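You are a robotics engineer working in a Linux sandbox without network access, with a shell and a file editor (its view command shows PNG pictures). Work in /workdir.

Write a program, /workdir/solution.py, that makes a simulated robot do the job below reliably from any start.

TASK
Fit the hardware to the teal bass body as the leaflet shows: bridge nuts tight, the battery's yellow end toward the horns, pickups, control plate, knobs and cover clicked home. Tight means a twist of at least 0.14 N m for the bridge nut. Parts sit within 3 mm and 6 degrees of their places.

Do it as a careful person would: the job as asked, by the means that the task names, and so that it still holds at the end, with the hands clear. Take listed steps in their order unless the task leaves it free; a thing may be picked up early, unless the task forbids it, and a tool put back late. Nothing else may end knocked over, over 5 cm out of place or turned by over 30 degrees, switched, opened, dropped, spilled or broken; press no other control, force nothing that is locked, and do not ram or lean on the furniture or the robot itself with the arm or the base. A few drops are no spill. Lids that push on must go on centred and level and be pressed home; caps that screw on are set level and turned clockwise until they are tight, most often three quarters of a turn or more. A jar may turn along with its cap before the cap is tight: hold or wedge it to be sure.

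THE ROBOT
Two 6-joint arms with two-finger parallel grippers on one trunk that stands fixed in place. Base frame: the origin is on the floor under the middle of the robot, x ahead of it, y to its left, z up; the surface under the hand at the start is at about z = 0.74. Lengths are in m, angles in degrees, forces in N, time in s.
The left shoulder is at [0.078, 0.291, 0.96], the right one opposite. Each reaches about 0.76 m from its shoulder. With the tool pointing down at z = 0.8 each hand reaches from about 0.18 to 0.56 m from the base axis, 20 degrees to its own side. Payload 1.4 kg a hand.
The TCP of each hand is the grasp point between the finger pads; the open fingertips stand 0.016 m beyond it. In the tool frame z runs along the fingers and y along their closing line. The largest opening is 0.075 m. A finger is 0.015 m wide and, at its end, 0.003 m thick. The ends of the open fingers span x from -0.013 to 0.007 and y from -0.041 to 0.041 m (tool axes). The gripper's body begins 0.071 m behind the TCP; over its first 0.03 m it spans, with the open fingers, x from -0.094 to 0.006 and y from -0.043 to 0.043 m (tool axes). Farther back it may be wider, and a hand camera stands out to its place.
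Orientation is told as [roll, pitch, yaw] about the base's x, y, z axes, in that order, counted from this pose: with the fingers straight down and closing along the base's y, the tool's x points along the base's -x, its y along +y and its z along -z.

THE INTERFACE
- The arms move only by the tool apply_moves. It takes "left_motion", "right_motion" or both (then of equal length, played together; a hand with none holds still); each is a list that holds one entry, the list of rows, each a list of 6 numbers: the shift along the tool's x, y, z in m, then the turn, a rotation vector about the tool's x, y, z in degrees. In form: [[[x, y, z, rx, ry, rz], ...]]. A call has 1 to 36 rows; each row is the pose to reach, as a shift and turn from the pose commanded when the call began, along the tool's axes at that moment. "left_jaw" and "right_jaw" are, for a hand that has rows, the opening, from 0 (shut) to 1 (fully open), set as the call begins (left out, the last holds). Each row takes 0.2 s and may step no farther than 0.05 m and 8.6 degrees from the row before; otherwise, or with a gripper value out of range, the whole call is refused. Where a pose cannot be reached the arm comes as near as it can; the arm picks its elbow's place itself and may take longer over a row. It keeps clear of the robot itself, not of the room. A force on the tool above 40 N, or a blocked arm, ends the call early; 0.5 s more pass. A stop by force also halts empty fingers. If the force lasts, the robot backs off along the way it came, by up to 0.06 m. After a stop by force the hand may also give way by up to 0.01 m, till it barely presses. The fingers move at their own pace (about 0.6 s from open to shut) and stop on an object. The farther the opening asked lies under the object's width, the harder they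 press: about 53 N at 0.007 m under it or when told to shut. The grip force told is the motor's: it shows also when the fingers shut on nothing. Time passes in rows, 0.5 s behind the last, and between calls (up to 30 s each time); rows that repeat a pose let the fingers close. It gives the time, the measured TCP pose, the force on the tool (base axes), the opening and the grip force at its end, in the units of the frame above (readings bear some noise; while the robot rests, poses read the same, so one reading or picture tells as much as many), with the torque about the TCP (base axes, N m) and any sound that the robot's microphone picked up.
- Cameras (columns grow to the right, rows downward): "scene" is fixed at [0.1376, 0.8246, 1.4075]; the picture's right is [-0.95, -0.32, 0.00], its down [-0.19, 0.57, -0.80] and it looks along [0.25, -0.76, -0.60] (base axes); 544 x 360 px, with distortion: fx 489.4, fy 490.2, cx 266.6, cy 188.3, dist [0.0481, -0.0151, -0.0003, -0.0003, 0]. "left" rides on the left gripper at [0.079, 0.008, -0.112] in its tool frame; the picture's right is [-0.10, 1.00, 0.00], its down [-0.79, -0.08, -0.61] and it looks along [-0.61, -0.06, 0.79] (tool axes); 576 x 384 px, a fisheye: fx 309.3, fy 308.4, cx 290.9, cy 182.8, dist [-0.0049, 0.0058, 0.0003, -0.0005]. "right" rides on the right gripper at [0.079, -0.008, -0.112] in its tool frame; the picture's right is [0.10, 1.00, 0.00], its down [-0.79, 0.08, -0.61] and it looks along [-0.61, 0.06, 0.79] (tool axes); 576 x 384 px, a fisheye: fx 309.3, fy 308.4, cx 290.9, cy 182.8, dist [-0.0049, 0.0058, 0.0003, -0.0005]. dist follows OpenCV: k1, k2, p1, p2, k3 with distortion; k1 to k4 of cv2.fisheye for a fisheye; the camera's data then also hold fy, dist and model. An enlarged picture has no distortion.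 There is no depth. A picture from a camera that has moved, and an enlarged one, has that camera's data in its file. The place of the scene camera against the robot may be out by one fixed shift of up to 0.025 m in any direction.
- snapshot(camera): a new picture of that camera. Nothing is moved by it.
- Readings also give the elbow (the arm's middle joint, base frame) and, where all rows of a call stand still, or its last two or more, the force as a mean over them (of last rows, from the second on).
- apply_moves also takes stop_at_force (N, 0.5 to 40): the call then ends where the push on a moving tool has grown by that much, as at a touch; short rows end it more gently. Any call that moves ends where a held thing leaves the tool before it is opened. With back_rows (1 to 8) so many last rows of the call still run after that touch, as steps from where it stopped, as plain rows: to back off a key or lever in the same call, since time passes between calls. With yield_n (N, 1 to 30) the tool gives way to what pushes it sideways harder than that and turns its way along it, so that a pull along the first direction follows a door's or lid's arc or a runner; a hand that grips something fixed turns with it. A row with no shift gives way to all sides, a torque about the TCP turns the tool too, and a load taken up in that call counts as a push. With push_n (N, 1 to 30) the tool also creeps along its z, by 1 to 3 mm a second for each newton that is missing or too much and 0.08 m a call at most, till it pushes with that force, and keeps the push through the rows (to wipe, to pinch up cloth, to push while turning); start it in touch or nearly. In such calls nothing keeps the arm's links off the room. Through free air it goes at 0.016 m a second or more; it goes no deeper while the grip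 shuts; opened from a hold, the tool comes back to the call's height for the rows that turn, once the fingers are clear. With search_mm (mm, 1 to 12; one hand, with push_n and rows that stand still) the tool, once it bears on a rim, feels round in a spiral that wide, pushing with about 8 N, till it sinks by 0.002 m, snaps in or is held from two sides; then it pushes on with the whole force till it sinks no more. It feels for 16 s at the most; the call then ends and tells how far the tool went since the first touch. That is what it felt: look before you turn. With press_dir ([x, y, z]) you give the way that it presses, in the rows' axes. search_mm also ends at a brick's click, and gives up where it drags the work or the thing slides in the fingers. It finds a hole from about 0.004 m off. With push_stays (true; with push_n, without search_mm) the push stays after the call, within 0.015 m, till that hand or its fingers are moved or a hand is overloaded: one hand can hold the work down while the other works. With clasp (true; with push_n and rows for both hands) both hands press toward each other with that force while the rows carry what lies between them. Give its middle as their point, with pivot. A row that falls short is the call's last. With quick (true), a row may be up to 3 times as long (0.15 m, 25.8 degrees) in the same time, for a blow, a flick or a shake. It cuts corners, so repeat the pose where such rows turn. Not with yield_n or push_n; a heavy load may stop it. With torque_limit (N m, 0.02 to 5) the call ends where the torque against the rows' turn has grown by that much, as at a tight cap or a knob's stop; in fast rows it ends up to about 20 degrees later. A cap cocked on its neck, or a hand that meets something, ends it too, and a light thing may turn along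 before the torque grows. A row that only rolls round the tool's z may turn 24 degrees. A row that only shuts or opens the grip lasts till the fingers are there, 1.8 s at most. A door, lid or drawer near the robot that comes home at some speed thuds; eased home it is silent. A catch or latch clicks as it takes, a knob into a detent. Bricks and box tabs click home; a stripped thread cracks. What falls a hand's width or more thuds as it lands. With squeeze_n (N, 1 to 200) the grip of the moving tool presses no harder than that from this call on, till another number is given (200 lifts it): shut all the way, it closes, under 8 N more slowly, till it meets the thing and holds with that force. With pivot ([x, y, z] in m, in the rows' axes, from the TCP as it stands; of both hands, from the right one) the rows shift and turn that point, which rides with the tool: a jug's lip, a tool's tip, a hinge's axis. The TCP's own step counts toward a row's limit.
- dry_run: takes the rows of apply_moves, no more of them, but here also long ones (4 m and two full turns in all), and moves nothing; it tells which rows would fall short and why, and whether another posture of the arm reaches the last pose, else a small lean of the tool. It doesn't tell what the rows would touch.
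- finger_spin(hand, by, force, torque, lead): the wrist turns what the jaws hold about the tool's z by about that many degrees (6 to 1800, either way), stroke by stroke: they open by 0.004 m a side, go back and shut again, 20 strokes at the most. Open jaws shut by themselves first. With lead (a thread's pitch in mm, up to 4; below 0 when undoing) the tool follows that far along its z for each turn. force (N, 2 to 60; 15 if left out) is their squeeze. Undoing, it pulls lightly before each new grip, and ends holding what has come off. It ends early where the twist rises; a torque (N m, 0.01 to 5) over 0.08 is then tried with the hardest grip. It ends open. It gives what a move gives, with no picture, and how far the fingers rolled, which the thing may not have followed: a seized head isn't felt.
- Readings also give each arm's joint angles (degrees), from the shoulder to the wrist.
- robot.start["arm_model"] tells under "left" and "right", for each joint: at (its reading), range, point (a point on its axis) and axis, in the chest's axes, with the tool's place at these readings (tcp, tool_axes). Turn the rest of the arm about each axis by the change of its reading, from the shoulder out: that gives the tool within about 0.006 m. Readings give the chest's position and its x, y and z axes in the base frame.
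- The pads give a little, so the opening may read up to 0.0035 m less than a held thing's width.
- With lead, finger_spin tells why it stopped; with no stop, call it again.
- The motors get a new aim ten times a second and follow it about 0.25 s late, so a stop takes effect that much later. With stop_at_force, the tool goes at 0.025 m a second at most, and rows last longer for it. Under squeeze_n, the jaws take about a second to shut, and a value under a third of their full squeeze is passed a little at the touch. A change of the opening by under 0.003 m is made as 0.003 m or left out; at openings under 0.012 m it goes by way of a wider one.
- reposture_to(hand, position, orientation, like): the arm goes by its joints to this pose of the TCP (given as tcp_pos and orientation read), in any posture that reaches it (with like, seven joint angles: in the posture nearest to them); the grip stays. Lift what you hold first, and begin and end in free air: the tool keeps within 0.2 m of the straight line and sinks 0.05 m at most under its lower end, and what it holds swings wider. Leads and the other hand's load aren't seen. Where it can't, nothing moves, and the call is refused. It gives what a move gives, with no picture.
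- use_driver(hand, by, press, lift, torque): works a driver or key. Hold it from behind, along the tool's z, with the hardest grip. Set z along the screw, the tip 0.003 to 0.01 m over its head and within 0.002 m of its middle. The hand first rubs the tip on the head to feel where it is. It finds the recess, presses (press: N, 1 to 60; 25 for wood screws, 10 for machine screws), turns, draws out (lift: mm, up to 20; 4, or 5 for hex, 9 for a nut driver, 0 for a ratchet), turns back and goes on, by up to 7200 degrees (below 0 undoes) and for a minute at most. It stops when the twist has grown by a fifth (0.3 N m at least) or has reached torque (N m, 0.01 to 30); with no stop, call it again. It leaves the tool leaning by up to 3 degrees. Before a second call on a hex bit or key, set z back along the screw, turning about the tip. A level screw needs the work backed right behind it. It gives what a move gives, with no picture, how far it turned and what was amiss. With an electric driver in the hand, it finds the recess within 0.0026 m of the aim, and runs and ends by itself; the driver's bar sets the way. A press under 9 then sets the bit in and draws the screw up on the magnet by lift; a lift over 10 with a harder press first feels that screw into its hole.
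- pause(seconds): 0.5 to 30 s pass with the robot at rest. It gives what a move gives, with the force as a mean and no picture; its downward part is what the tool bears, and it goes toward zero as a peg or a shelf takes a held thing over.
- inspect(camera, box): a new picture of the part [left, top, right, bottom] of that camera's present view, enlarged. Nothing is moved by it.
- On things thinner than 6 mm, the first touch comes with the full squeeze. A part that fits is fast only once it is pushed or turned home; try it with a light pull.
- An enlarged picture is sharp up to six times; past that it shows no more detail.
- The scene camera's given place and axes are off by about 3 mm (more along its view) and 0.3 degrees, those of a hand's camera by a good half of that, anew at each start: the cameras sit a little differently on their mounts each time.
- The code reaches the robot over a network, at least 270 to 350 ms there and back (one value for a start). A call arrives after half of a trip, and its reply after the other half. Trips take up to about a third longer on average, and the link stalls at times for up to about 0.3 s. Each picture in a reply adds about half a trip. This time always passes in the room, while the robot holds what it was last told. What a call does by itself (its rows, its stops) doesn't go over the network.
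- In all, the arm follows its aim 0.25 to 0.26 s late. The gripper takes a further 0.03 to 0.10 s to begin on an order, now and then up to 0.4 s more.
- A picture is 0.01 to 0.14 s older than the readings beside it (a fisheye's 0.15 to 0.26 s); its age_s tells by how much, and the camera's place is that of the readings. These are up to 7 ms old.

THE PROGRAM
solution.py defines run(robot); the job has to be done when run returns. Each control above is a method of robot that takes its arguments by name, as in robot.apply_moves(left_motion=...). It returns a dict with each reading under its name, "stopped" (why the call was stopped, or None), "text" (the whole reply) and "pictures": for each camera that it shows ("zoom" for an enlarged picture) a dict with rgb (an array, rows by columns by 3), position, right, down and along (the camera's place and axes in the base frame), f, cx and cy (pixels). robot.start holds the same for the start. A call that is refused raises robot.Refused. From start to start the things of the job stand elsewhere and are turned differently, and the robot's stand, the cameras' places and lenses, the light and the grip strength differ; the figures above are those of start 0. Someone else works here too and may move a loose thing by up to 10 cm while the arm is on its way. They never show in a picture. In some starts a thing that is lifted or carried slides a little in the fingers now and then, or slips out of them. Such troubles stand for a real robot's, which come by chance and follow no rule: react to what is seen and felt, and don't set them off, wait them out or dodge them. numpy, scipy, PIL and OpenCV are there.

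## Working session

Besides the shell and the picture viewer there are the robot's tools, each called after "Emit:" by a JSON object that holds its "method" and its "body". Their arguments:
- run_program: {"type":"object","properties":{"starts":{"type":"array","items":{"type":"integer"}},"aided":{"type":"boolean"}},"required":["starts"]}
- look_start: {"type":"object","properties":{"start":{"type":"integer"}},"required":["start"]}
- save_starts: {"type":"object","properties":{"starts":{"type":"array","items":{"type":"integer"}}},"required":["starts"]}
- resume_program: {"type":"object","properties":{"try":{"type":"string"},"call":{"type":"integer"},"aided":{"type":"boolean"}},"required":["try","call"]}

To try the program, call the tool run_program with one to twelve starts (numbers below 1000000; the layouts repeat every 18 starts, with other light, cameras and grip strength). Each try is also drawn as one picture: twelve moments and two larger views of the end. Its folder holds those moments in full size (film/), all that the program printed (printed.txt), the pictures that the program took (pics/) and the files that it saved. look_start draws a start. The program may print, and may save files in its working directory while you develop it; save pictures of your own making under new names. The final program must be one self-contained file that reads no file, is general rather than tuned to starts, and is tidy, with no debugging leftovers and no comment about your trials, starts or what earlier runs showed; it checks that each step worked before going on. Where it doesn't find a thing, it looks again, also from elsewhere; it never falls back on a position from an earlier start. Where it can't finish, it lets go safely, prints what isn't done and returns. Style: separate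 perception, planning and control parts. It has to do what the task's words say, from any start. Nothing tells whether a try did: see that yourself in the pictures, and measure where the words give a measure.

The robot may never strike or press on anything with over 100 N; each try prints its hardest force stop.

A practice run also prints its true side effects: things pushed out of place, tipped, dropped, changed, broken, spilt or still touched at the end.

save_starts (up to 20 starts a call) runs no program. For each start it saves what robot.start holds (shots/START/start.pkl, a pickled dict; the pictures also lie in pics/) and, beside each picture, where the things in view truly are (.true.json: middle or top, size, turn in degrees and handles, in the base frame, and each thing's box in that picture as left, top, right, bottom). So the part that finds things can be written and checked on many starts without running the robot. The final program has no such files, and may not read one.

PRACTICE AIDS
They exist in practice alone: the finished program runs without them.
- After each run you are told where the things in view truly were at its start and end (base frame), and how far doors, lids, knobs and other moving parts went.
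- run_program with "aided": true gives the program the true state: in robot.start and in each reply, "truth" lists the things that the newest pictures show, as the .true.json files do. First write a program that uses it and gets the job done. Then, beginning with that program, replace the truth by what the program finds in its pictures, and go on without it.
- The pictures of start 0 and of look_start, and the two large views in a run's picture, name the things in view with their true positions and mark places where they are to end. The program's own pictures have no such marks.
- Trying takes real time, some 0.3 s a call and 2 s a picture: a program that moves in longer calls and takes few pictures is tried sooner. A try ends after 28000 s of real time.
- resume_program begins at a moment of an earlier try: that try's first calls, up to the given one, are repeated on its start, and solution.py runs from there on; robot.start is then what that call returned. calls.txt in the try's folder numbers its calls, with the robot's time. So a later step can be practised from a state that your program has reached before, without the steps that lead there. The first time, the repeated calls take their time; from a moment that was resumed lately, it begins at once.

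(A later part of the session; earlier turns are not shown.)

```bash
cd /workdir && cat dev/d_base.py dev/d_log.py dev/d_run.py
```

```text
import pickle,time,sys,os,glob,json
np.set_printoptions(suppress=True,precision=2,linewidth=190)
KINDS={k.name:k for k in LEAFLET_ORDER}
TRUE_NAMES={'bass bridge':BRIDGE,'string saddle':SADDLE,'bass battery':BATTERY,'wide pickup':WIDE_PICKUP,'slim pickup':SLIM_PICKUP,'bridge nut':NUT,'control plate':PLATE,'dome knob':KNOB,'battery cover':COVER}
def mm6(p): return twist(p)*[1e3,1e3,1e3,1,1,1]
class Dev:
    """robot wrapper that counts calls"""
    def __init__(s,robot,start=None,n=0): s._r=robot;s.start=start or robot.start;s.Refused=robot.Refused;s.n=n;s.truth=None
    def __getattr__(s,name):
        def f(**k):
            s.n+=1;r=getattr(s._r,name)(**k)
            if r.get('truth'): s.truth=r['truth']
            return r
        return f
def skey(r): return '%.1f_%s'%(r['time'],'_'.join('%d'%round(1e4*x) for x in list(r['left_tcp_pos'])+list(r['right_tcp_pos'])))
class P(pickle.Pickler):
    def persistent_id(s,o):
        if isinstance(o,Kind): return ('kind',o.name)
        if isinstance(o,Dev): return ('robot',)
        if isinstance(o,Terrain): return ('none',)
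        if isinstance(o,Shape):
            for n,x in dict(globals(),**{'F%d'%i:f for i,f in FINGERS.items()}).items():
                if x is o: return ('shape',n)
        if isinstance(o,type) and o.__name__ in globals() and globals()[o.__name__] is o: return ('shape',o.__name__)
class U(pickle.Unpickler):
    def persistent_load(s,p):
        if p[0]=='kind': return KINDS[p[1]]
        if p[0]=='robot': return s.robot
        if p[0]=='shape': return dict(globals(),**{'F%d'%i:f for i,f in FINGERS.items()})[p[1]]
def checkpoint(b,label,extra=None):
    r=b.link.robot;b.link.call('pause',seconds=.5)
    with open('/workdir/dev/states/%s.pkl'%skey(b.link.readings),'wb') as f:
        pickle.dump((r.start,r.n),f);P(f).dump((b,extra))
    print('CHECKPOINT',label,'call',r.n,'t',b.link.readings['time'])
def restore(robot):
    key=np.array(skey(robot.start).split('_'),float)
    if key[0]<1: return None,None
    fs=sorted(glob.glob('/workdir/dev/states/*.pkl'),key=os.path.getmtime)[::-1]
    d=[np.abs(np.array(os.path.basename(f)[:-4].split('_'),float)-key).sum() for f in fs];p=fs[int(np.argmin(d))];print('restore',skey(robot.start),p,min(d))
    with open(p,'rb') as f:
        start,n=pickle.load(f);u=U(f);u.robot=Dev(robot,start,n);b,extra=u.load()
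    b.link.readings=robot.start;vars(b).setdefault("brink",b.mat[0,3]-.198);b.settle(b.body,b.mat);return b,extra
def layout_truth(start):
    best=None
    for s in range(18):
        d={}
        for c in ['scene','left','right']:
            for t in json.load(open(f'/workdir/shots/{s}/pics/000_{c}.true.json'))['things']: d[(t['name'],tuple(t['centre']))]=t
        tr=start['truth'];tr=tr['things'] if isinstance(tr,dict) else tr
        n=sum((t['name'],tuple(t['centre'])) in d for t in tr)
        if best is None or n>best[0]: best=(n,list(d.values()))
    return best[1]
def truth_parts(b,things):
    t=[t for t in things if t['name']=='bass body'][0]
    fix=b.body@shift(-.0016,-.0029,-.0095)@inverse(shift(*t['centre'][:2],.7825)@turn(Z,t['yaw']));out=[]
    for t in things:
        if t['name'] in TRUE_NAMES:
            k=TRUE_NAMES[t['name']];out.append(Part(k,fix@shift(t['centre'])@turn(Z,t['yaw'])@turn(X,t['tilt'])@shift(-k.middle)))
    return out
def pic(name,v,items,blockers=()):
    im=(255*(v.rgb/255)**.8).astype(np.uint8).copy();cols=[(255,0,255),(0,255,0),(255,60,0),(0,160,255)]
    for k,(shape,pose) in enumerate(items):
        Q=apply(pose,shape.edges(apply(inverse(pose),v.eye)).points);Q=Q[v.shows(Q,0,blockers)]
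        for p in v.project(Q): cv2.circle(im,(int(p[0]*16),int(p[1]*16)),14,cols[k%4],-1,cv2.LINE_AA,4)
    pic.n=getattr(pic,'n',0)+1
    pickle.dump(({k:x for k,x in vars(v).items() if k not in('cache','blockers')},[p for _,p in v.blockers],[p for _,p in items]),open('v_%03d_%s.pkl'%(pic.n,name),'wb'))
    cv2.putText(im,name,(3,20),0,.7,(255,255,0),2);cv2.imwrite('o_%03d_%s.png'%(pic.n,name),im[...,::-1])
def brief(r):
    t=r['text'];keep=[l for l in t.split('\n') if not any(l.startswith(x) for x in('left','right','chest','time','truth'))]
    return ' / '.join(keep)[:300]
T0=time.time();ME={}
def tt(): return '[%d|%d]'%(ME['b'].link.robot.n,time.time()-T0)
def wrap(cls,name,after=None,before=None):
    f=getattr(cls,name) if not isinstance(cls,dict) else cls[name]
    def g(*a,**k):
        x=before(*a,**k) if before else None
        r=f(*a,**k)
        if after: after(r,x,*a,**k)
        return r
    cls.__setitem__(name,g) if isinstance(cls,dict) else setattr(cls,name,g)
LAST={}
wrap(Arm,'enlarge',lambda r,x,*a,**k:LAST.update(view=r))
wrap(globals(),'fit_shape',lambda r,x,shape,*a,**k:LAST.update({shape:r}))
def p3(v,n=1): return '('+' '.join('%.*f'%(n,x) for x in v)+')'
def desc(p): return '%s %s T%d s%.2f'%(p.kind.name,p3(p.centre*1e3,0),angle(p.pose[:3,2],Z),p.support)
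def pit(t): return int(round(np.degrees(np.arcsin(t[2,0]))))
wrap(Link,'call',lambda r,x,s,c,**k:(r.get('stopped') or 'heard' in r['text'] or 'short' in r['text']) and print('   !',tt(),(r.get('stopped') or '')[:70],[l[:170] for l in r['text'].split('\n') if l.startswith('heard') or 'short' in l]))
def a_exam(r,x,b,blob,*a):
    new=[p for p in b.loose if p not in x];pic('ex',LAST['view'],[(p.kind.shape,p.pose) for p in new])
    print('  exam',blob.sort,p3(blob.point*1e3,0),int(blob.length*1e3),[desc(p) for p in new])
    ME['exams']=ME.get('exams',0)+1
wrap(Bench,'examine',a_exam,lambda b,*a:list(b.loose))
def a_rec(r,x,*a): LAST['found']=r
wrap(globals(),'recognise',a_rec)
def a_study(r,x,b,part):
    f=LAST['found'];print('  study',tt(),desc(part),'n',len(f.views),'sup %.2f col %.2f sure %.1f'%(f.support,f.colour,min(f.sureness,9)))
    pic('study',f.views[-1],[(part.kind.shape,f.poses[-1])])
wrap(Bench,'study',a_study)
wrap(Fitter,'plan',lambda c,x,*a:c and print('  plan DRAG',tt(),c.hand,'r%.1f'%c.risk,p3(c.move*1e3),pit(c.pick),int(heading(c.pick[:3,0]))) if isinstance(c,Drag) else c and print('  plan',tt(),c.hand,'ROUGH'*c.rough,'c%.1f r%.1f w%.0f o%.0f %d>%d'%(c.cost,c.risk,c.width*1e3,c.opening*1e3,pit(c.pick),pit(c.place)),'' if c.rest is None else 'rest '+p3(c.rest[:3,3]*1e3,0)))
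def a_sight(r,x,f,arm,part):
    print('  sight',p3((apply(r,part.kind.middle)-part.centre)*1e3),'%.1f deg'%part.kind.turn_between(r,part.pose),'sup %.2f'%LAST[part.kind.shape].support);pic('sight',LAST['view'],[(part.kind.shape,r)])
wrap(Fitter,'sight',a_sight)
def a_refit(r,x,h,view,play,*a):
    LAST['refit']='held %s %.2f'%(p3(mm6(h.grip@inverse(x))),r.support)
    if play>.35: print('  '+LAST['refit'],'w%.1f'%(h.arm.opening*1e3));pic('held',view,[(h.kind.shape,r.pose)])
wrap(Hold,'refit',a_refit,lambda h,*a:h.grip)
def a_aim(r,x,f,n):
    seat,v=r;h=f.hold;k=h.kind;d=mm6(h.pose@inverse(seat));d[:3]=(h.pose-seat)[:3,3]*1e3-[0,0,k.entry]
    print('   aim off',p3(d),LAST['refit'],'seat',p3((seat-f.bench.body@k.seat(n))[:3,3]*1e3),'%.2f'%LAST[BODY].support,'%.2f'%LAST[k.host.shape].support if k.host else '')
    pic('aim',v,[(BODY,LAST[BODY].pose),(k.shape,h.pose)]+([(k.host.shape,LAST[k.host.shape].pose)] if k.host else []))
wrap(Fitter,'aim',a_aim)
wrap(Arm,'bear_down',lambda r,x,arm,tool,point,force:force!=4.5 and print('   bear',force,p3((arm.tool-tool)[:3,3]*1e3),'%.1f deg'%gap(arm.tool,tool)[1],'F',p3(arm.reading('force'),0)))
def a_meas(r,x,f,arm,part,n):
    tr=[t for t in f.bench.link.robot.truth or [] if TRUE_NAMES.get(t['name']) is part.kind and np.linalg.norm(np.array(t['centre'])-part.centre)<.015]
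    print('  measure',tt(),'%.1f'%(r*1e3),[(t['centre'],t['tilt']) for t in tr]);pic('meas',LAST['view'],[(part.kind.shape,shift(0,0,r)@LAST['seat'])],[(BODY_BLOCK,f.bench.body,0)])
wrap(Fitter,'measure',a_meas);wrap(Fitter,'see_seat',lambda r,*a:LAST.update(seat=r))
wrap(Fitter,'wring',lambda r,x,f,arm,part,before,t:print('   wring',tt(),'%.2f before %.2f turned %.0f'%(r,before,gap(x,arm.tool)[1])),lambda f,arm,*a:arm.tool)
import traceback,resource
VERBOSE=False
real_run=run
def a_fit(r,x,f,k,n):
    checkpoint(f.bench,k.name)
wrap(Fitter,'fit',a_fit,lambda f,k,n:print('==',k.name,n))
def b_rec(f):
    print('  TROUBLE',tt(),sys.exc_info()[1]);'view' in LAST and pic('trouble',LAST['view'],[])
wrap(Fitter,'recover',None,b_rec)
wrap(globals(),'calibrate',lambda r,*a:LAST.update(misses=r[1]))
def a_find(r,x,b,pts,*a):
    print('find',len(pts),'missing',{k.name:int(b.missing(k)) for k in LEAFLET_ORDER if b.missing(k)},'exams',ME.get('exams'),tt(),[desc(p) for p in b.loose if p not in x or VERBOSE])
    if not a: checkpoint(b,'inventory')
wrap(Bench,'find_parts',a_find,lambda b,*a:list(b.loose))
wrap(Bench,'set_up',lambda r,x,b:(print('misses',p3(LAST['misses'])),checkpoint(b,'set_up')))
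def run(robot):
    b,x=restore(robot);job=Job(Dev(robot)) if b is None else Job.__new__(Job)
    if b is not None:
        job.bench=b;job.fitter=Fitter(b);job.todo=[k for k in LEAFLET_ORDER for _ in k.seats][len(b.fitted):]
        for k,v in vars(Bench(b.link.robot)).items(): vars(b).setdefault(k,v)
        job.prepare=lambda:b.loose or b.fitted or b.find_parts(b.floor())
    ME['b']=job.bench;globals()['Job']=lambda robot:job
    out=sys.stdout;sys.stdout=open('log.txt','w',buffering=1)
    try: real_run(robot)
    except Exception: traceback.print_exc(file=sys.stdout);traceback.print_exc(limit=-2,file=out)
    sys.stdout=out
    lines=open('log.txt').read().split('\n')
    print('\n'.join(l[:150] for l in lines if l.startswith(('  TROUBLE','Stopped','Not done','All hard'))))
    print('hops',sum(l.startswith('   aim') for l in lines)-2*len(job.bench.fitted),tt(),'cpu %.0f mem %d'%(time.process_time(),resource.getrusage(0).ru_maxrss/1e3))
```

```bash
cd /workdir && cat src/80_handling.py
```

```text
# ======================================================================================
# Control: taking parts, setting them down and putting them in
# ======================================================================================

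STROKE_STEP, HOP, HOME, CLICK_FORCES = 5, 0.005, 0.0018, (10, 18, 26, 33)


def nearest_twin(kind, seat, pose):
    """The seat, turned as the part may be so that it is nearest to this pose."""
    if kind.round:
        return shift(seat[:3, 3]) @ swing(pose[:3, 2], seat[:3, 2]) @ spin(pose)
    return min(seat @ kind.twins, key=lambda twin: gap(twin, pose)[1])


class Hold:
    """A part between an arm's fingers; the grip is its pose in the tool's frame."""

    def __init__(self, arm, part, grip, carry):
        self.arm, self.part, self.kind, self.rough = arm, part, part.kind, carry.rough
        self.width = arm.opening if carry.rough else carry.width
        self.way_back = replace(carry, place=arm.tool, grasp=inverse(grip), rest=part.pose)
        self.set_grip(grip)

    def set_grip(self, grip):
        shape = self.kind.shape
        self.grip, self.arm.load = grip, apply(grip, np.vstack([shape.hull, shape.skin[::4]]))

    @property
    def pose(self):
        return self.arm.tool @ self.grip

    @property
    def firm(self):
        least = max(0.005, self.width / 3) if self.rough else self.width - 0.0045
        return least < self.arm.opening < self.width + 0.003

    def tool_for(self, pose):
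        return pose @ inverse(self.grip)

    def check(self):
        if not self.firm:
            raise Trouble(f"the {self.kind.name} is not in the fingers as it should be")

    def refit(self, view, play, blockers=()):
        """See how the part sits, known to so many mm; it may have slid down or swung."""
        self.check()
        tool, pose = self.arm.tool, self.pose
        down = np.r_[upward(tool), 0, 0, 0] * 2.5 * MM
        prior = np.linalg.inv(np.linalg.inv(doubt((play, 0.4, play), (0.5, 3, 0.5), tool))
                              + np.outer(down, down))
        pivot = apply(tool, 0.008 * Z)
        fit = fit_shape(self.kind.shape, pose, [view], prior, (2, 1.5, 1, 0.7, 0.5), pivot, blockers)
        for slid, swung in product((0, 0.005, 0.01), (0, -12, 12)):
            if fit.support < 0.5:
                guess = (shift(pivot - slid * upward(tool)) @ turn(tool[:3, 1], swung)
                         @ shift(-pivot) @ pose)
                other = fit_shape(self.kind.shape, guess, [view], prior / 3,
                                  (4, 3, 2, 1.5, 1, 0.7, 0.5), pivot, blockers)
                fit = other if other.support > fit.support + 0.08 else fit
        if fit.support < 0.25:
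            raise Trouble(f"the {self.kind.name} does not show in the fingers")
        self.set_grip(inverse(tool) @ fit.pose)
        return fit

    def look(self, play):
        """Make sure of the part in the fingers; how a pinched one sits is left open."""
        self.check()
        if not self.rough:
            self.refit(self.arm.enlarge(apply(self.pose, self.kind.shape.hull), 0.012), play)

    def lower(self, pose, beyond):
        """Go down gently to this pose of the part, and so much farther as far as it can."""
        self.arm.glide(self.tool_for(shift(0, 0, -beyond) @ pose), stride=0.003, bearing=True)
        self.check()

    def release(self, spare, carried=True):
        """Stop pressing and open the fingers by that much."""
        self.arm.load = None
        self.arm.relax()
        self.arm.set_jaw(self.width + spare, 3)
        if carried:
            self.part.pose = self.pose


class Fitter:
    """Brings one part after another to its seat."""

    def __init__(self, bench):
        self.bench, self.hold, self.stance = bench, None, None

    def plan(self, part, seat):
        """The next carry; the clutter counts for less if there is no safe way otherwise."""
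        bench, best, least = self.bench, None, np.inf
        arms = {hand: arm.kinematics for hand, arm in bench.arms.items()}
        for doubted, risk in ((0, 0), (0.005, 1), (0.015, 4), (1, 6)):
            terrain = bench.room_for(part, doubted)
            for rough in (False, True):
                if least > 5 + risk:
                    carry = (plan_pinch(terrain, arms, part, bench.rng) if rough
                             else plan_carry(terrain, arms, part, seat))
                    if carry and carry.risk + risk + 2 * rough < least:
                        best, least = carry, carry.risk + risk + 2 * rough
        drag = plan_drag(bench.room_for(part, 0.005), arms, part) if least > 7 else None
        return drag if drag and drag.risk < least else best

    def sight(self, arm, part):
        """The pose of a loose part as the hand over it sees it."""
        kind, view = part.kind, arm.enlarge(part.hull, 0.014)
        flat = gap(flattened(kind, part.pose), np.eye(4))[1] < 3
        prior = doubt((4, 4, 1.2), (0.7, 0.7, 5) if flat else (3, 3, 5))
        blockers = [(self.bench.terrain([part], 1), np.eye(4), 0.0)]
        fit = max((fit_shape(kind.shape, part.pose, [view], prior, spans + (2, 1.5, 1, 0.7),
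                             part.centre, blockers) for spans in ((3,), (7, 5, 3))),
                  key=lambda fit: fit.support)
        if fit.support < 0.4:
            part.studied = False
            raise Trouble(f"the {kind.name} does not lie as it did")
        return fit.pose

    def come_over(self, part, move):
        """Bring the hand close over a part; returns its arm and the move's pick as now seen."""
        bench, self.stance = self.bench, move.pick
        arm, terrain = bench.use(move.hand), bench.terrain(doubted=0.015)
        over = approach(terrain, arm.kinematics, move.pick, move.opening)
        top = layers(part.hull[:, :2], part.hull[:, 2].max())
        aside = vantage(terrain, arm.kinematics, arm.lens, over, top, bench.rng)
        arm.go(terrain, *((over, move.opening) if aside is None else (aside, OPEN)), 0.008)
        seen = self.sight(arm, part)
        if part.kind.round:
            seen = nearest_twin(part.kind, seen, part.pose)
        tool, part.pose = seen @ inverse(part.pose) @ move.pick, seen
        if aside is not None:
            arm.go(terrain, approach(terrain, arm.kinematics, tool, move.opening), move.opening,
                   0.008)
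        tips = finger_points(tool[None], FINGER_END, move.opening)[0, :, 2].min()
        above = hovering(tool, max(part.hull[:, 2].max() - tips + 0.005, 0.022))
        arm.glide(above)
        arm.settle_at(above, 0.0012, 2)
        return arm, tool

    def drag(self, part, drag):
        """Slide a part along under the tips of the closed fingers."""
        arm, tool = self.come_over(part, drag)
        arm.set_jaw(0)
        arm.glide(hovering(tool, -0.003), stride=0.004, bearing=True)
        start, part.studied = arm.tool, False
        moves = shift(np.outer(np.linspace(0, 1, 12), drag.move))
        points = apply(moves, apply(tool @ inverse(drag.pick), drag.point)[None])[:, 0]
        arm.bear_down(start, points[0], 3)
        arm.follow(arm.kinematics.pressing(moves @ start, points, 3), 0.004, bearing=True)
        arm.relax()
        part.pose = shift((arm.tool - start)[:3, 3] * [1, 1, 0]) @ part.pose
        arm.rise(HOVER)

    def take(self, part, carry):
        """Close the fingers on a part, lift it and see how it sits in them."""
        arm, tool = self.come_over(part, carry)
        arm.descend(tool)
        grip = inverse(arm.tool) @ tool @ inverse(carry.grasp)
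        arm.set_jaw(0, 3, 200 * part.kind.size + 4 if carry.rough else 200)
        grip = shift(0, -apply(grip, carry.grasp[:3, 3])[1], 0) @ grip
        self.hold, part.studied = Hold(arm, part, grip, carry), False
        self.hold.check()
        self.bench.loose.remove(part)
        arm.rise(HOVER + 0.005)
        self.hold.look(1.2)

    def let_go(self, spare, parts):
        hold, self.hold = self.hold, None
        hold.release(spare)
        parts.append(hold.part)
        hold.arm.rise(HOVER)

    def set_down(self, carry):
        """Put the held part where the carry ends, so that it comes to lie as planned."""
        bench, hold, arm, self.stance = self.bench, self.hold, self.hold.arm, carry.place
        pose = carry.place @ inverse(carry.grasp)
        tool = hold.tool_for(nearest_twin(hold.kind, pose, carry.place @ hold.grip))
        arm.go(bench.terrain(doubted=0.015), arm.kinematics.solve(hovering(tool)), None, 0.008)
        with suppress(Trouble):
            hold.look(0.4)
        hold.check()
        pose = nearest_twin(hold.kind, pose, hold.pose)
        arm.settle_at(hold.tool_for(shift(0, 0, 0.008) @ pose), 0.002, 2)
        for beyond in (0.005, 0.009):
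            hold.lower(pose, beyond)
            if (pose - hold.pose)[2, 3] < beyond - 0.003:
                break
        self.let_go(WIDE, bench.loose)
        part, ground = hold.part, apply(carry.rest, hold.kind.shape.hull)[:, 2].min()
        part.pose = lay_down(part.kind, flattened(part.kind, part.pose) @ spin(part.pose),
                             np.r_[part.centre[:2], ground])
        part.studied = not carry.rough

    def see_seat(self, view, kind, number, hidden):
        """Where a seat truly is, by the body and by the part on which it lies."""
        bench = self.bench
        blockers = [(part.kind.shape, part.pose, MM) for part in bench.fitted] + hidden
        pivot = (bench.body @ kind.seat(number))[:3, 3]
        fit = fit_shape(BODY, bench.body, [view], doubt(1.5, 0.3), (4, 3, 2, 1.5, 1, 0.7, 0.5),
                        pivot, blockers)
        body = fit.pose
        if kind.host:
            blockers = [entry for entry in blockers if entry[0] is not kind.host.shape]
            fit = fit_shape(kind.host.shape, body @ kind.host.seat(0), [view],
                            doubt((0.8, 0.8, 0.4), (0.2, 0.2, 0.7)), (2.5, 2, 1.5, 1, 0.7, 0.5),
                            pivot, blockers + [(BODY_BLOCK, body, -0.5 * MM)])
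        if fit.support < 0.3:
            raise Trouble(f"the seat of the {kind.name} does not show")
        if gap(level(body, BODY_TOP), bench.body)[0] > 0.002:
            bench.settle(body, bench.mat)
        return (fit.pose @ inverse(kind.host.seat(0)) if kind.host else body) @ kind.seat(number)

    def aim(self, number):
        """The seat, as one picture shows it together with the held part."""
        hold, kind = self.hold, self.hold.kind
        seat = self.bench.body @ kind.seat(number)
        view = hold.arm.enlarge(np.vstack([apply(pose, kind.shape.hull)
                                           for pose in (seat, hold.pose)]), 0.028)
        hold.refit(view, 0.3, [(BODY_BLOCK, self.bench.body, 0.0)]
                   + [(part.kind.shape, part.pose, 0.5 * MM) for part in self.bench.fitted])
        seat = self.see_seat(view, kind, number, [(kind.shape, hold.pose, MM)])
        return nearest_twin(kind, seat, hold.pose), view

    def enter(self, carry, number):
        """Hop the held part onto its seat until it sinks in; returns the seat as last seen."""
        bench, hold, arm, kind = self.bench, self.hold, self.hold.arm, self.hold.kind
        entry, caught = kind.entry * MM, (2 if kind is NUT else 3.5) * MM
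        seat = nearest_twin(kind, bench.body @ kind.seat(number), carry.place @ hold.grip)
        terrain, tool = bench.terrain(doubted=0.015), hold.tool_for(shift(0, 0, entry) @ seat)
        arm.go(terrain, approach(terrain, arm.kinematics, tool, arm.opening, arm.load, 0.012), None,
               0.008)
        seat, _ = self.aim(number)
        height = (hold.pose - seat)[2, 3]
        if height > entry + 0.017:
            arm.settle_at(hold.tool_for(shift(0, 0, height) @ seat), 0.001, 3)
        arm.settle_at(hold.tool_for(shift(0, 0, entry + HOP + MM) @ seat), 0.0004, 3)
        seat, _ = self.aim(number)
        drift = np.zeros(3)
        for attempt in range(20):
            aside = 0.5 * MM * np.sqrt(max(attempt - 2, 0)) * turn(Z, 137 * attempt)[:3, 0]
            if kind is NUT and attempt % 6 == 1:
                aside = 0.0055 * arm.tool[:3, 1]  # on the stud's tip, to tell its height
            arm.settle_at(hold.tool_for(shift(aside + (entry + HOP) * Z) @ seat), 0.0004, 3)
            hold.lower(shift(aside - drift + entry * Z) @ seat, 0.003)
            arm.bear_down(arm.tool, apply(hold.pose, kind.middle), 4.5)
            landed = (hold.pose - seat)[:3, 3] - aside
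            seat, view = self.aim(number)
            sunk = entry - (hold.pose - seat)[2, 3]
            if sunk > caught:
                return seat
            drift += 0.4 * landed * [1, 1, 0]
            ray = unit(view.eye - hold.pose[:3, 3])
            hold.set_grip(inverse(arm.tool) @ shift(ray * np.clip(sunk / ray[2], -0.003, 0.003))
                          @ hold.pose)
            arm.rise(HOP + MM)
        raise Trouble(f"the {kind.name} does not enter its seat")

    def press(self, arm, tool, point, forces):
        """Press with growing force until a click is heard; tells whether it was."""
        link, snaps = self.bench.link, self.bench.link.snaps
        with suppress(Trouble):
            for force in forces:
                if arm.bear_down(tool, point, force)["stopped"] or link.snaps > snaps:
                    break
        arm.relax()
        return link.snaps > snaps

    def insert(self, carry, number):
        """Put the held part into its seat, as deep as the fingers can take it, and let go."""
        bench, hold, arm, kind = self.bench, self.hold, self.hold.arm, self.hold.kind
        snaps, self.stance = bench.link.snaps, carry.place
        seat = self.enter(carry, number)
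        pose = shift(0, 0, (seat - hold.pose)[2, 3] + 0.006 * (kind is NUT)) @ hold.pose
        tool, point = hold.tool_for(pose), apply(pose, kind.middle)
        if kind is NUT or hand_fits(bench.room_for(hold.part, 1), tool[None],
                                    hold.width + RELEASE)[0]:
            hold.lower(pose, 0.004)
            self.press(arm, tool, point, CLICK_FORCES if kind.clicks else (4,))
        else:
            hold.lower(shift(0, 0, kind.let_go * MM) @ pose, 0.0)
        self.let_go(RELEASE + MM, bench.fitted)
        hold.part.pose, hold.part.number = bench.body @ kind.seat(number), number
        hold.part.fast = kind is not NUT and (bench.link.snaps > snaps or not kind.clicks)

    def see_fitted(self, view, part):
        """A fitted part as a view shows it, with its pose told from its seat."""
        kind, bench = part.kind, self.bench
        seat = self.see_seat(view, kind, part.number, [])
        body = seat @ inverse(kind.seat(part.number))
        blockers = [(BODY_BLOCK, body, 0.0)] + [
            (other.kind.shape, body @ inverse(bench.body) @ other.pose, 0.0)
            for other in bench.fitted if other is not part]
        fits = [fit_shape(kind.shape, shift(0, 0, height) @ seat, [view],
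                          doubt((0.4, 0.4, 3), (1.5, 1.5, 0.7)), (2.5, 2, 1.5, 1, 0.7, 0.5),
                          blockers=blockers) for height in np.arange(0, kind.entry, 3.5) * MM]
        return max((replace(fit, pose=inverse(seat) @ fit.pose) for fit in fits),
                   key=lambda fit: fit.support - 0.2 * (fit.pose[2, 3] < -0.0025))

    def measure(self, arm, part):
        """How far above its seat a fitted part stands, seen by this arm or else from elsewhere."""
        bench, views = self.bench, []
        while len(views) < 3:
            if views or arm is None:
                arm = bench.look_at(part.centre, part.kind.size, views)
            arm.back_off(bench.terrain(doubted=1), 0.003)
            if arm.opening < OPEN - 0.003:
                arm.set_jaw(OPEN)
            views.append(arm.enlarge(part.hull, 0.028))
            fit = self.see_fitted(views[-1], part)
            if fit.support > 0.45 and fit.length > part.kind.size:
                return fit.pose[2, 3]
        bench.loosen(part)
        raise Trouble(f"the {part.kind.name} is not in its seat")

    def push_home(self, part):
        """Press on a part that lies in its seat with the tips of the closed fingers."""
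        bench, kind = self.bench, part.kind
        terrain = bench.terrain(doubted=1)
        points = apply(part.pose, [(x, 0, 0) for x in ((-0.02, 0.02) if kind is PLATE else (0,))])
        points[:, 2] = terrain.height(points)
        (tools, points), costs = fingertips_at(points), {}
        for hand, arm in bench.arms.items():
            costs[hand] = stance_costs(terrain, arm.kinematics, shift(0, 0, 0.004) @ tools, 0.0)
            fits = np.isfinite(costs[hand])
            costs[hand][fits] += 5 * ~can_press(arm.kinematics, tools[fits], points[fits])
        hand = min(HANDS, key=lambda hand: costs[hand].min())
        best = costs[hand].argmin()
        if not np.isfinite(costs[hand][best]):
            raise Trouble(f"no way to press the {kind.name}")
        arm, tool, point = bench.use(hand), tools[best], points[best]
        bench.shunned.append(tool)
        arm.go(terrain, arm.kinematics.solve(hovering(tool, 0.025)), 0.0, 0.006)
        arm.settle_at(hovering(tool, 0.008), 0.001, 3)
        arm.glide(hovering(tool, -0.003), stride=0.003, bearing=True)
        part.fast |= self.press(arm, tool, point, CLICK_FORCES if kind.clicks else (8,))
        arm.rise(HOVER)
        return arm

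    def turning_ways(self, part, arm, terrain):
        """The tool's poses along the best clockwise stroke on a nut, and how far it turns."""
        best, step = (0, None), STROKE_STEP
        for tilt in np.arange(-30, 46, 7.5):
            tools = (shift(part.pose[:3, 3] + 0.011 * Z) @ turn(Z, -np.arange(0, 720, step))
                     @ turn(Y, tilt) @ DOWN @ shift(0, 0, 0.003 - TIP))
            q = arm.kinematics.solve(tools)
            fits = np.isfinite(stance_costs(terrain, arm.kinematics, tools, 0.0237 + 0.008))
            fits[1:] &= np.abs(np.diff(q, axis=0)).max(1) < 3 * step
            for first in np.flatnonzero(fits[:len(fits) // 2]):
                count = np.cumprod(fits[first:first + 44]).sum()
                if step * (count - 1) - abs(tilt) > best[0]:
                    best = (step * (count - 1) - abs(tilt), tools[first:first + count])
        return best

    def tighten(self, part, height, torque=0.3):
        """Screw a nut down its stud, stroke by stroke, until it takes that twist."""
        bench, width = self.bench, 0.0237
        terrain = bench.terrain([part], 1)
        ways = {hand: self.turning_ways(part, arm, terrain) for hand, arm in bench.arms.items()}
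        hand = max(HANDS, key=lambda hand: ways[hand][0])
        if ways[hand][0] < 15:
            raise Trouble("no room to turn the bridge nut")
        arm, way = bench.use(hand), ways[hand][1]
        arm.go(bench.terrain(doubted=1), arm.kinematics.solve(hovering(way[len(way) // 2])), OPEN,
               0.006)
        view = arm.enlarge(part.hull, 0.028)
        way = shift((self.see_seat(view, NUT, part.number, []) - part.pose)[:3, 3]) @ way
        arm.set_jaw(width + 0.008)
        arm.settle_at(shift(0, 0, height + 0.018) @ way[len(way) // 2], 0.001, 2)
        back = way[len(way) // 2::-1]
        turned = 0.0
        while turned < 10 * 360:
            lift = shift(0, 0, max(height - turned / 360 * MM, 0))
            arm.follow(arm.kinematics.solve(lift @ back), sweep=8)
            arm.settle_at(lift @ way[0], 0.001, 2)
            arm.set_jaw(0, 3)
            if not 0.019 < arm.opening < 0.026:
                raise Trouble("the bridge nut is not between the fingers")
            before = arm.reading("ft_torque")[2]
            reply = arm.follow(arm.kinematics.solve(lift @ way), sweep=6, bearing=True,
                               torque_limit=torque)
            tight = reply["stopped"] and self.wring(arm, part, before, torque) > 0.7 * torque
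            reached = np.argmin([gap(arm.tool, tool)[1] for tool in way])
            arm.relax()
            arm.set_jaw(width + 0.008)
            if tight:
                part.fast = True
                arm.rise(HOVER)
                return arm
            turned, back = turned + max(reached * STROKE_STEP, 30), way[reached::-1]
        raise Trouble("the bridge nut does not get tight")

    def wring(self, arm, part, before, torque):
        """Turn a gripped nut on by a few degrees, up to that twist; returns the twist felt."""
        start, felt = arm.tool, []
        for degrees in np.arange(2, 15, 1.5):
            tool = shift(part.centre) @ turn(Z, -degrees) @ shift(-part.centre) @ start
            arm.glide(tool, bearing=True, settle=3)
            felt.append(arm.reading("ft_torque")[2] - before)
            if min(felt[-2:]) > torque:
                break
        return np.sort(felt)[-2:].mean()

    def bring(self, kind, number):
        """Put a loose part into that seat, by as many carries as it takes; returns the last arm."""
        bench = self.bench
        part = bench.seek(kind)
        for _ in range(6):
            if not part.studied:
                bench.study(part)
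            carry = self.plan(part, bench.body @ kind.seat(number))
            if not carry:
                raise Trouble(f"no way to take the {kind.name} to its seat")
            if isinstance(carry, Drag):
                self.drag(part, carry)
                continue
            self.take(part, carry)
            if carry.rest is None:
                self.insert(carry, number)
                return bench.arms[carry.hand]
            self.set_down(carry)
        raise Trouble(f"the {kind.name} does not come to lie as it is needed")

    def fit(self, kind, number):
        """Fill a seat, or go on with the part that is in it, and see that the part is home."""
        arm = None if self.bench.seated(kind, number) else self.bring(kind, number)
        part = self.bench.seated(kind, number)
        height = self.measure(arm, part)
        for _ in range(5):
            if height > HOME or not part.fast:
                arm = self.tighten(part, height) if kind is NUT else self.push_home(part)
                height = self.measure(arm, part)
        part.home = height <= HOME
        if not part.home:
            raise Trouble(f"the {kind.name} does not go home")
        if not part.fast:
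            print(f"The {kind.name} is pressed home, but it was not heard to click.")

    def recover(self):
        """After a mishap: put back what is still held, and get both hands open and clear."""
        bench, hold = self.bench, self.hold
        if self.stance is not None:
            bench.shunned.append(self.stance)
        if hold and hold.firm:
            if hold.part in bench.loose:
                bench.loose.remove(hold.part)
            with suppress(Trouble):
                hold.arm.relax()
                hold.arm.back_off(bench.terrain(doubted=1))
                self.set_down(hold.way_back)
                hold.part.studied = False
        if self.hold:
            self.give_up()
        for arm in bench.arms.values():
            with suppress(Trouble):
                arm.relax()
                arm.back_off(bench.terrain(doubted=0.015))
        self.stance = None

    def give_up(self):
        """Open the fingers where they are, after lowering what they may still hold."""
        bench, hold, arm = self.bench, self.hold, self.hold.arm
        self.hold, taken, held = None, hold.part not in bench.loose, arm.opening > 0.004
        if taken and held:
            hull = apply(hold.pose, hold.kind.shape.hull)
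            drop = (hull[:, 2] - bench.terrain(doubted=1).height(hull).clip(TABLE_TOP)).min()
            with suppress(Trouble):
                arm.glide(shift(0, 0, -max(drop, 0)) @ arm.tool, stride=0.006, bearing=True)
        hold.release(max(arm.opening - hold.width, 0) + WIDE, taken)
        if taken:
            (bench.loosen if held else bench.lose)(hold.part)
```

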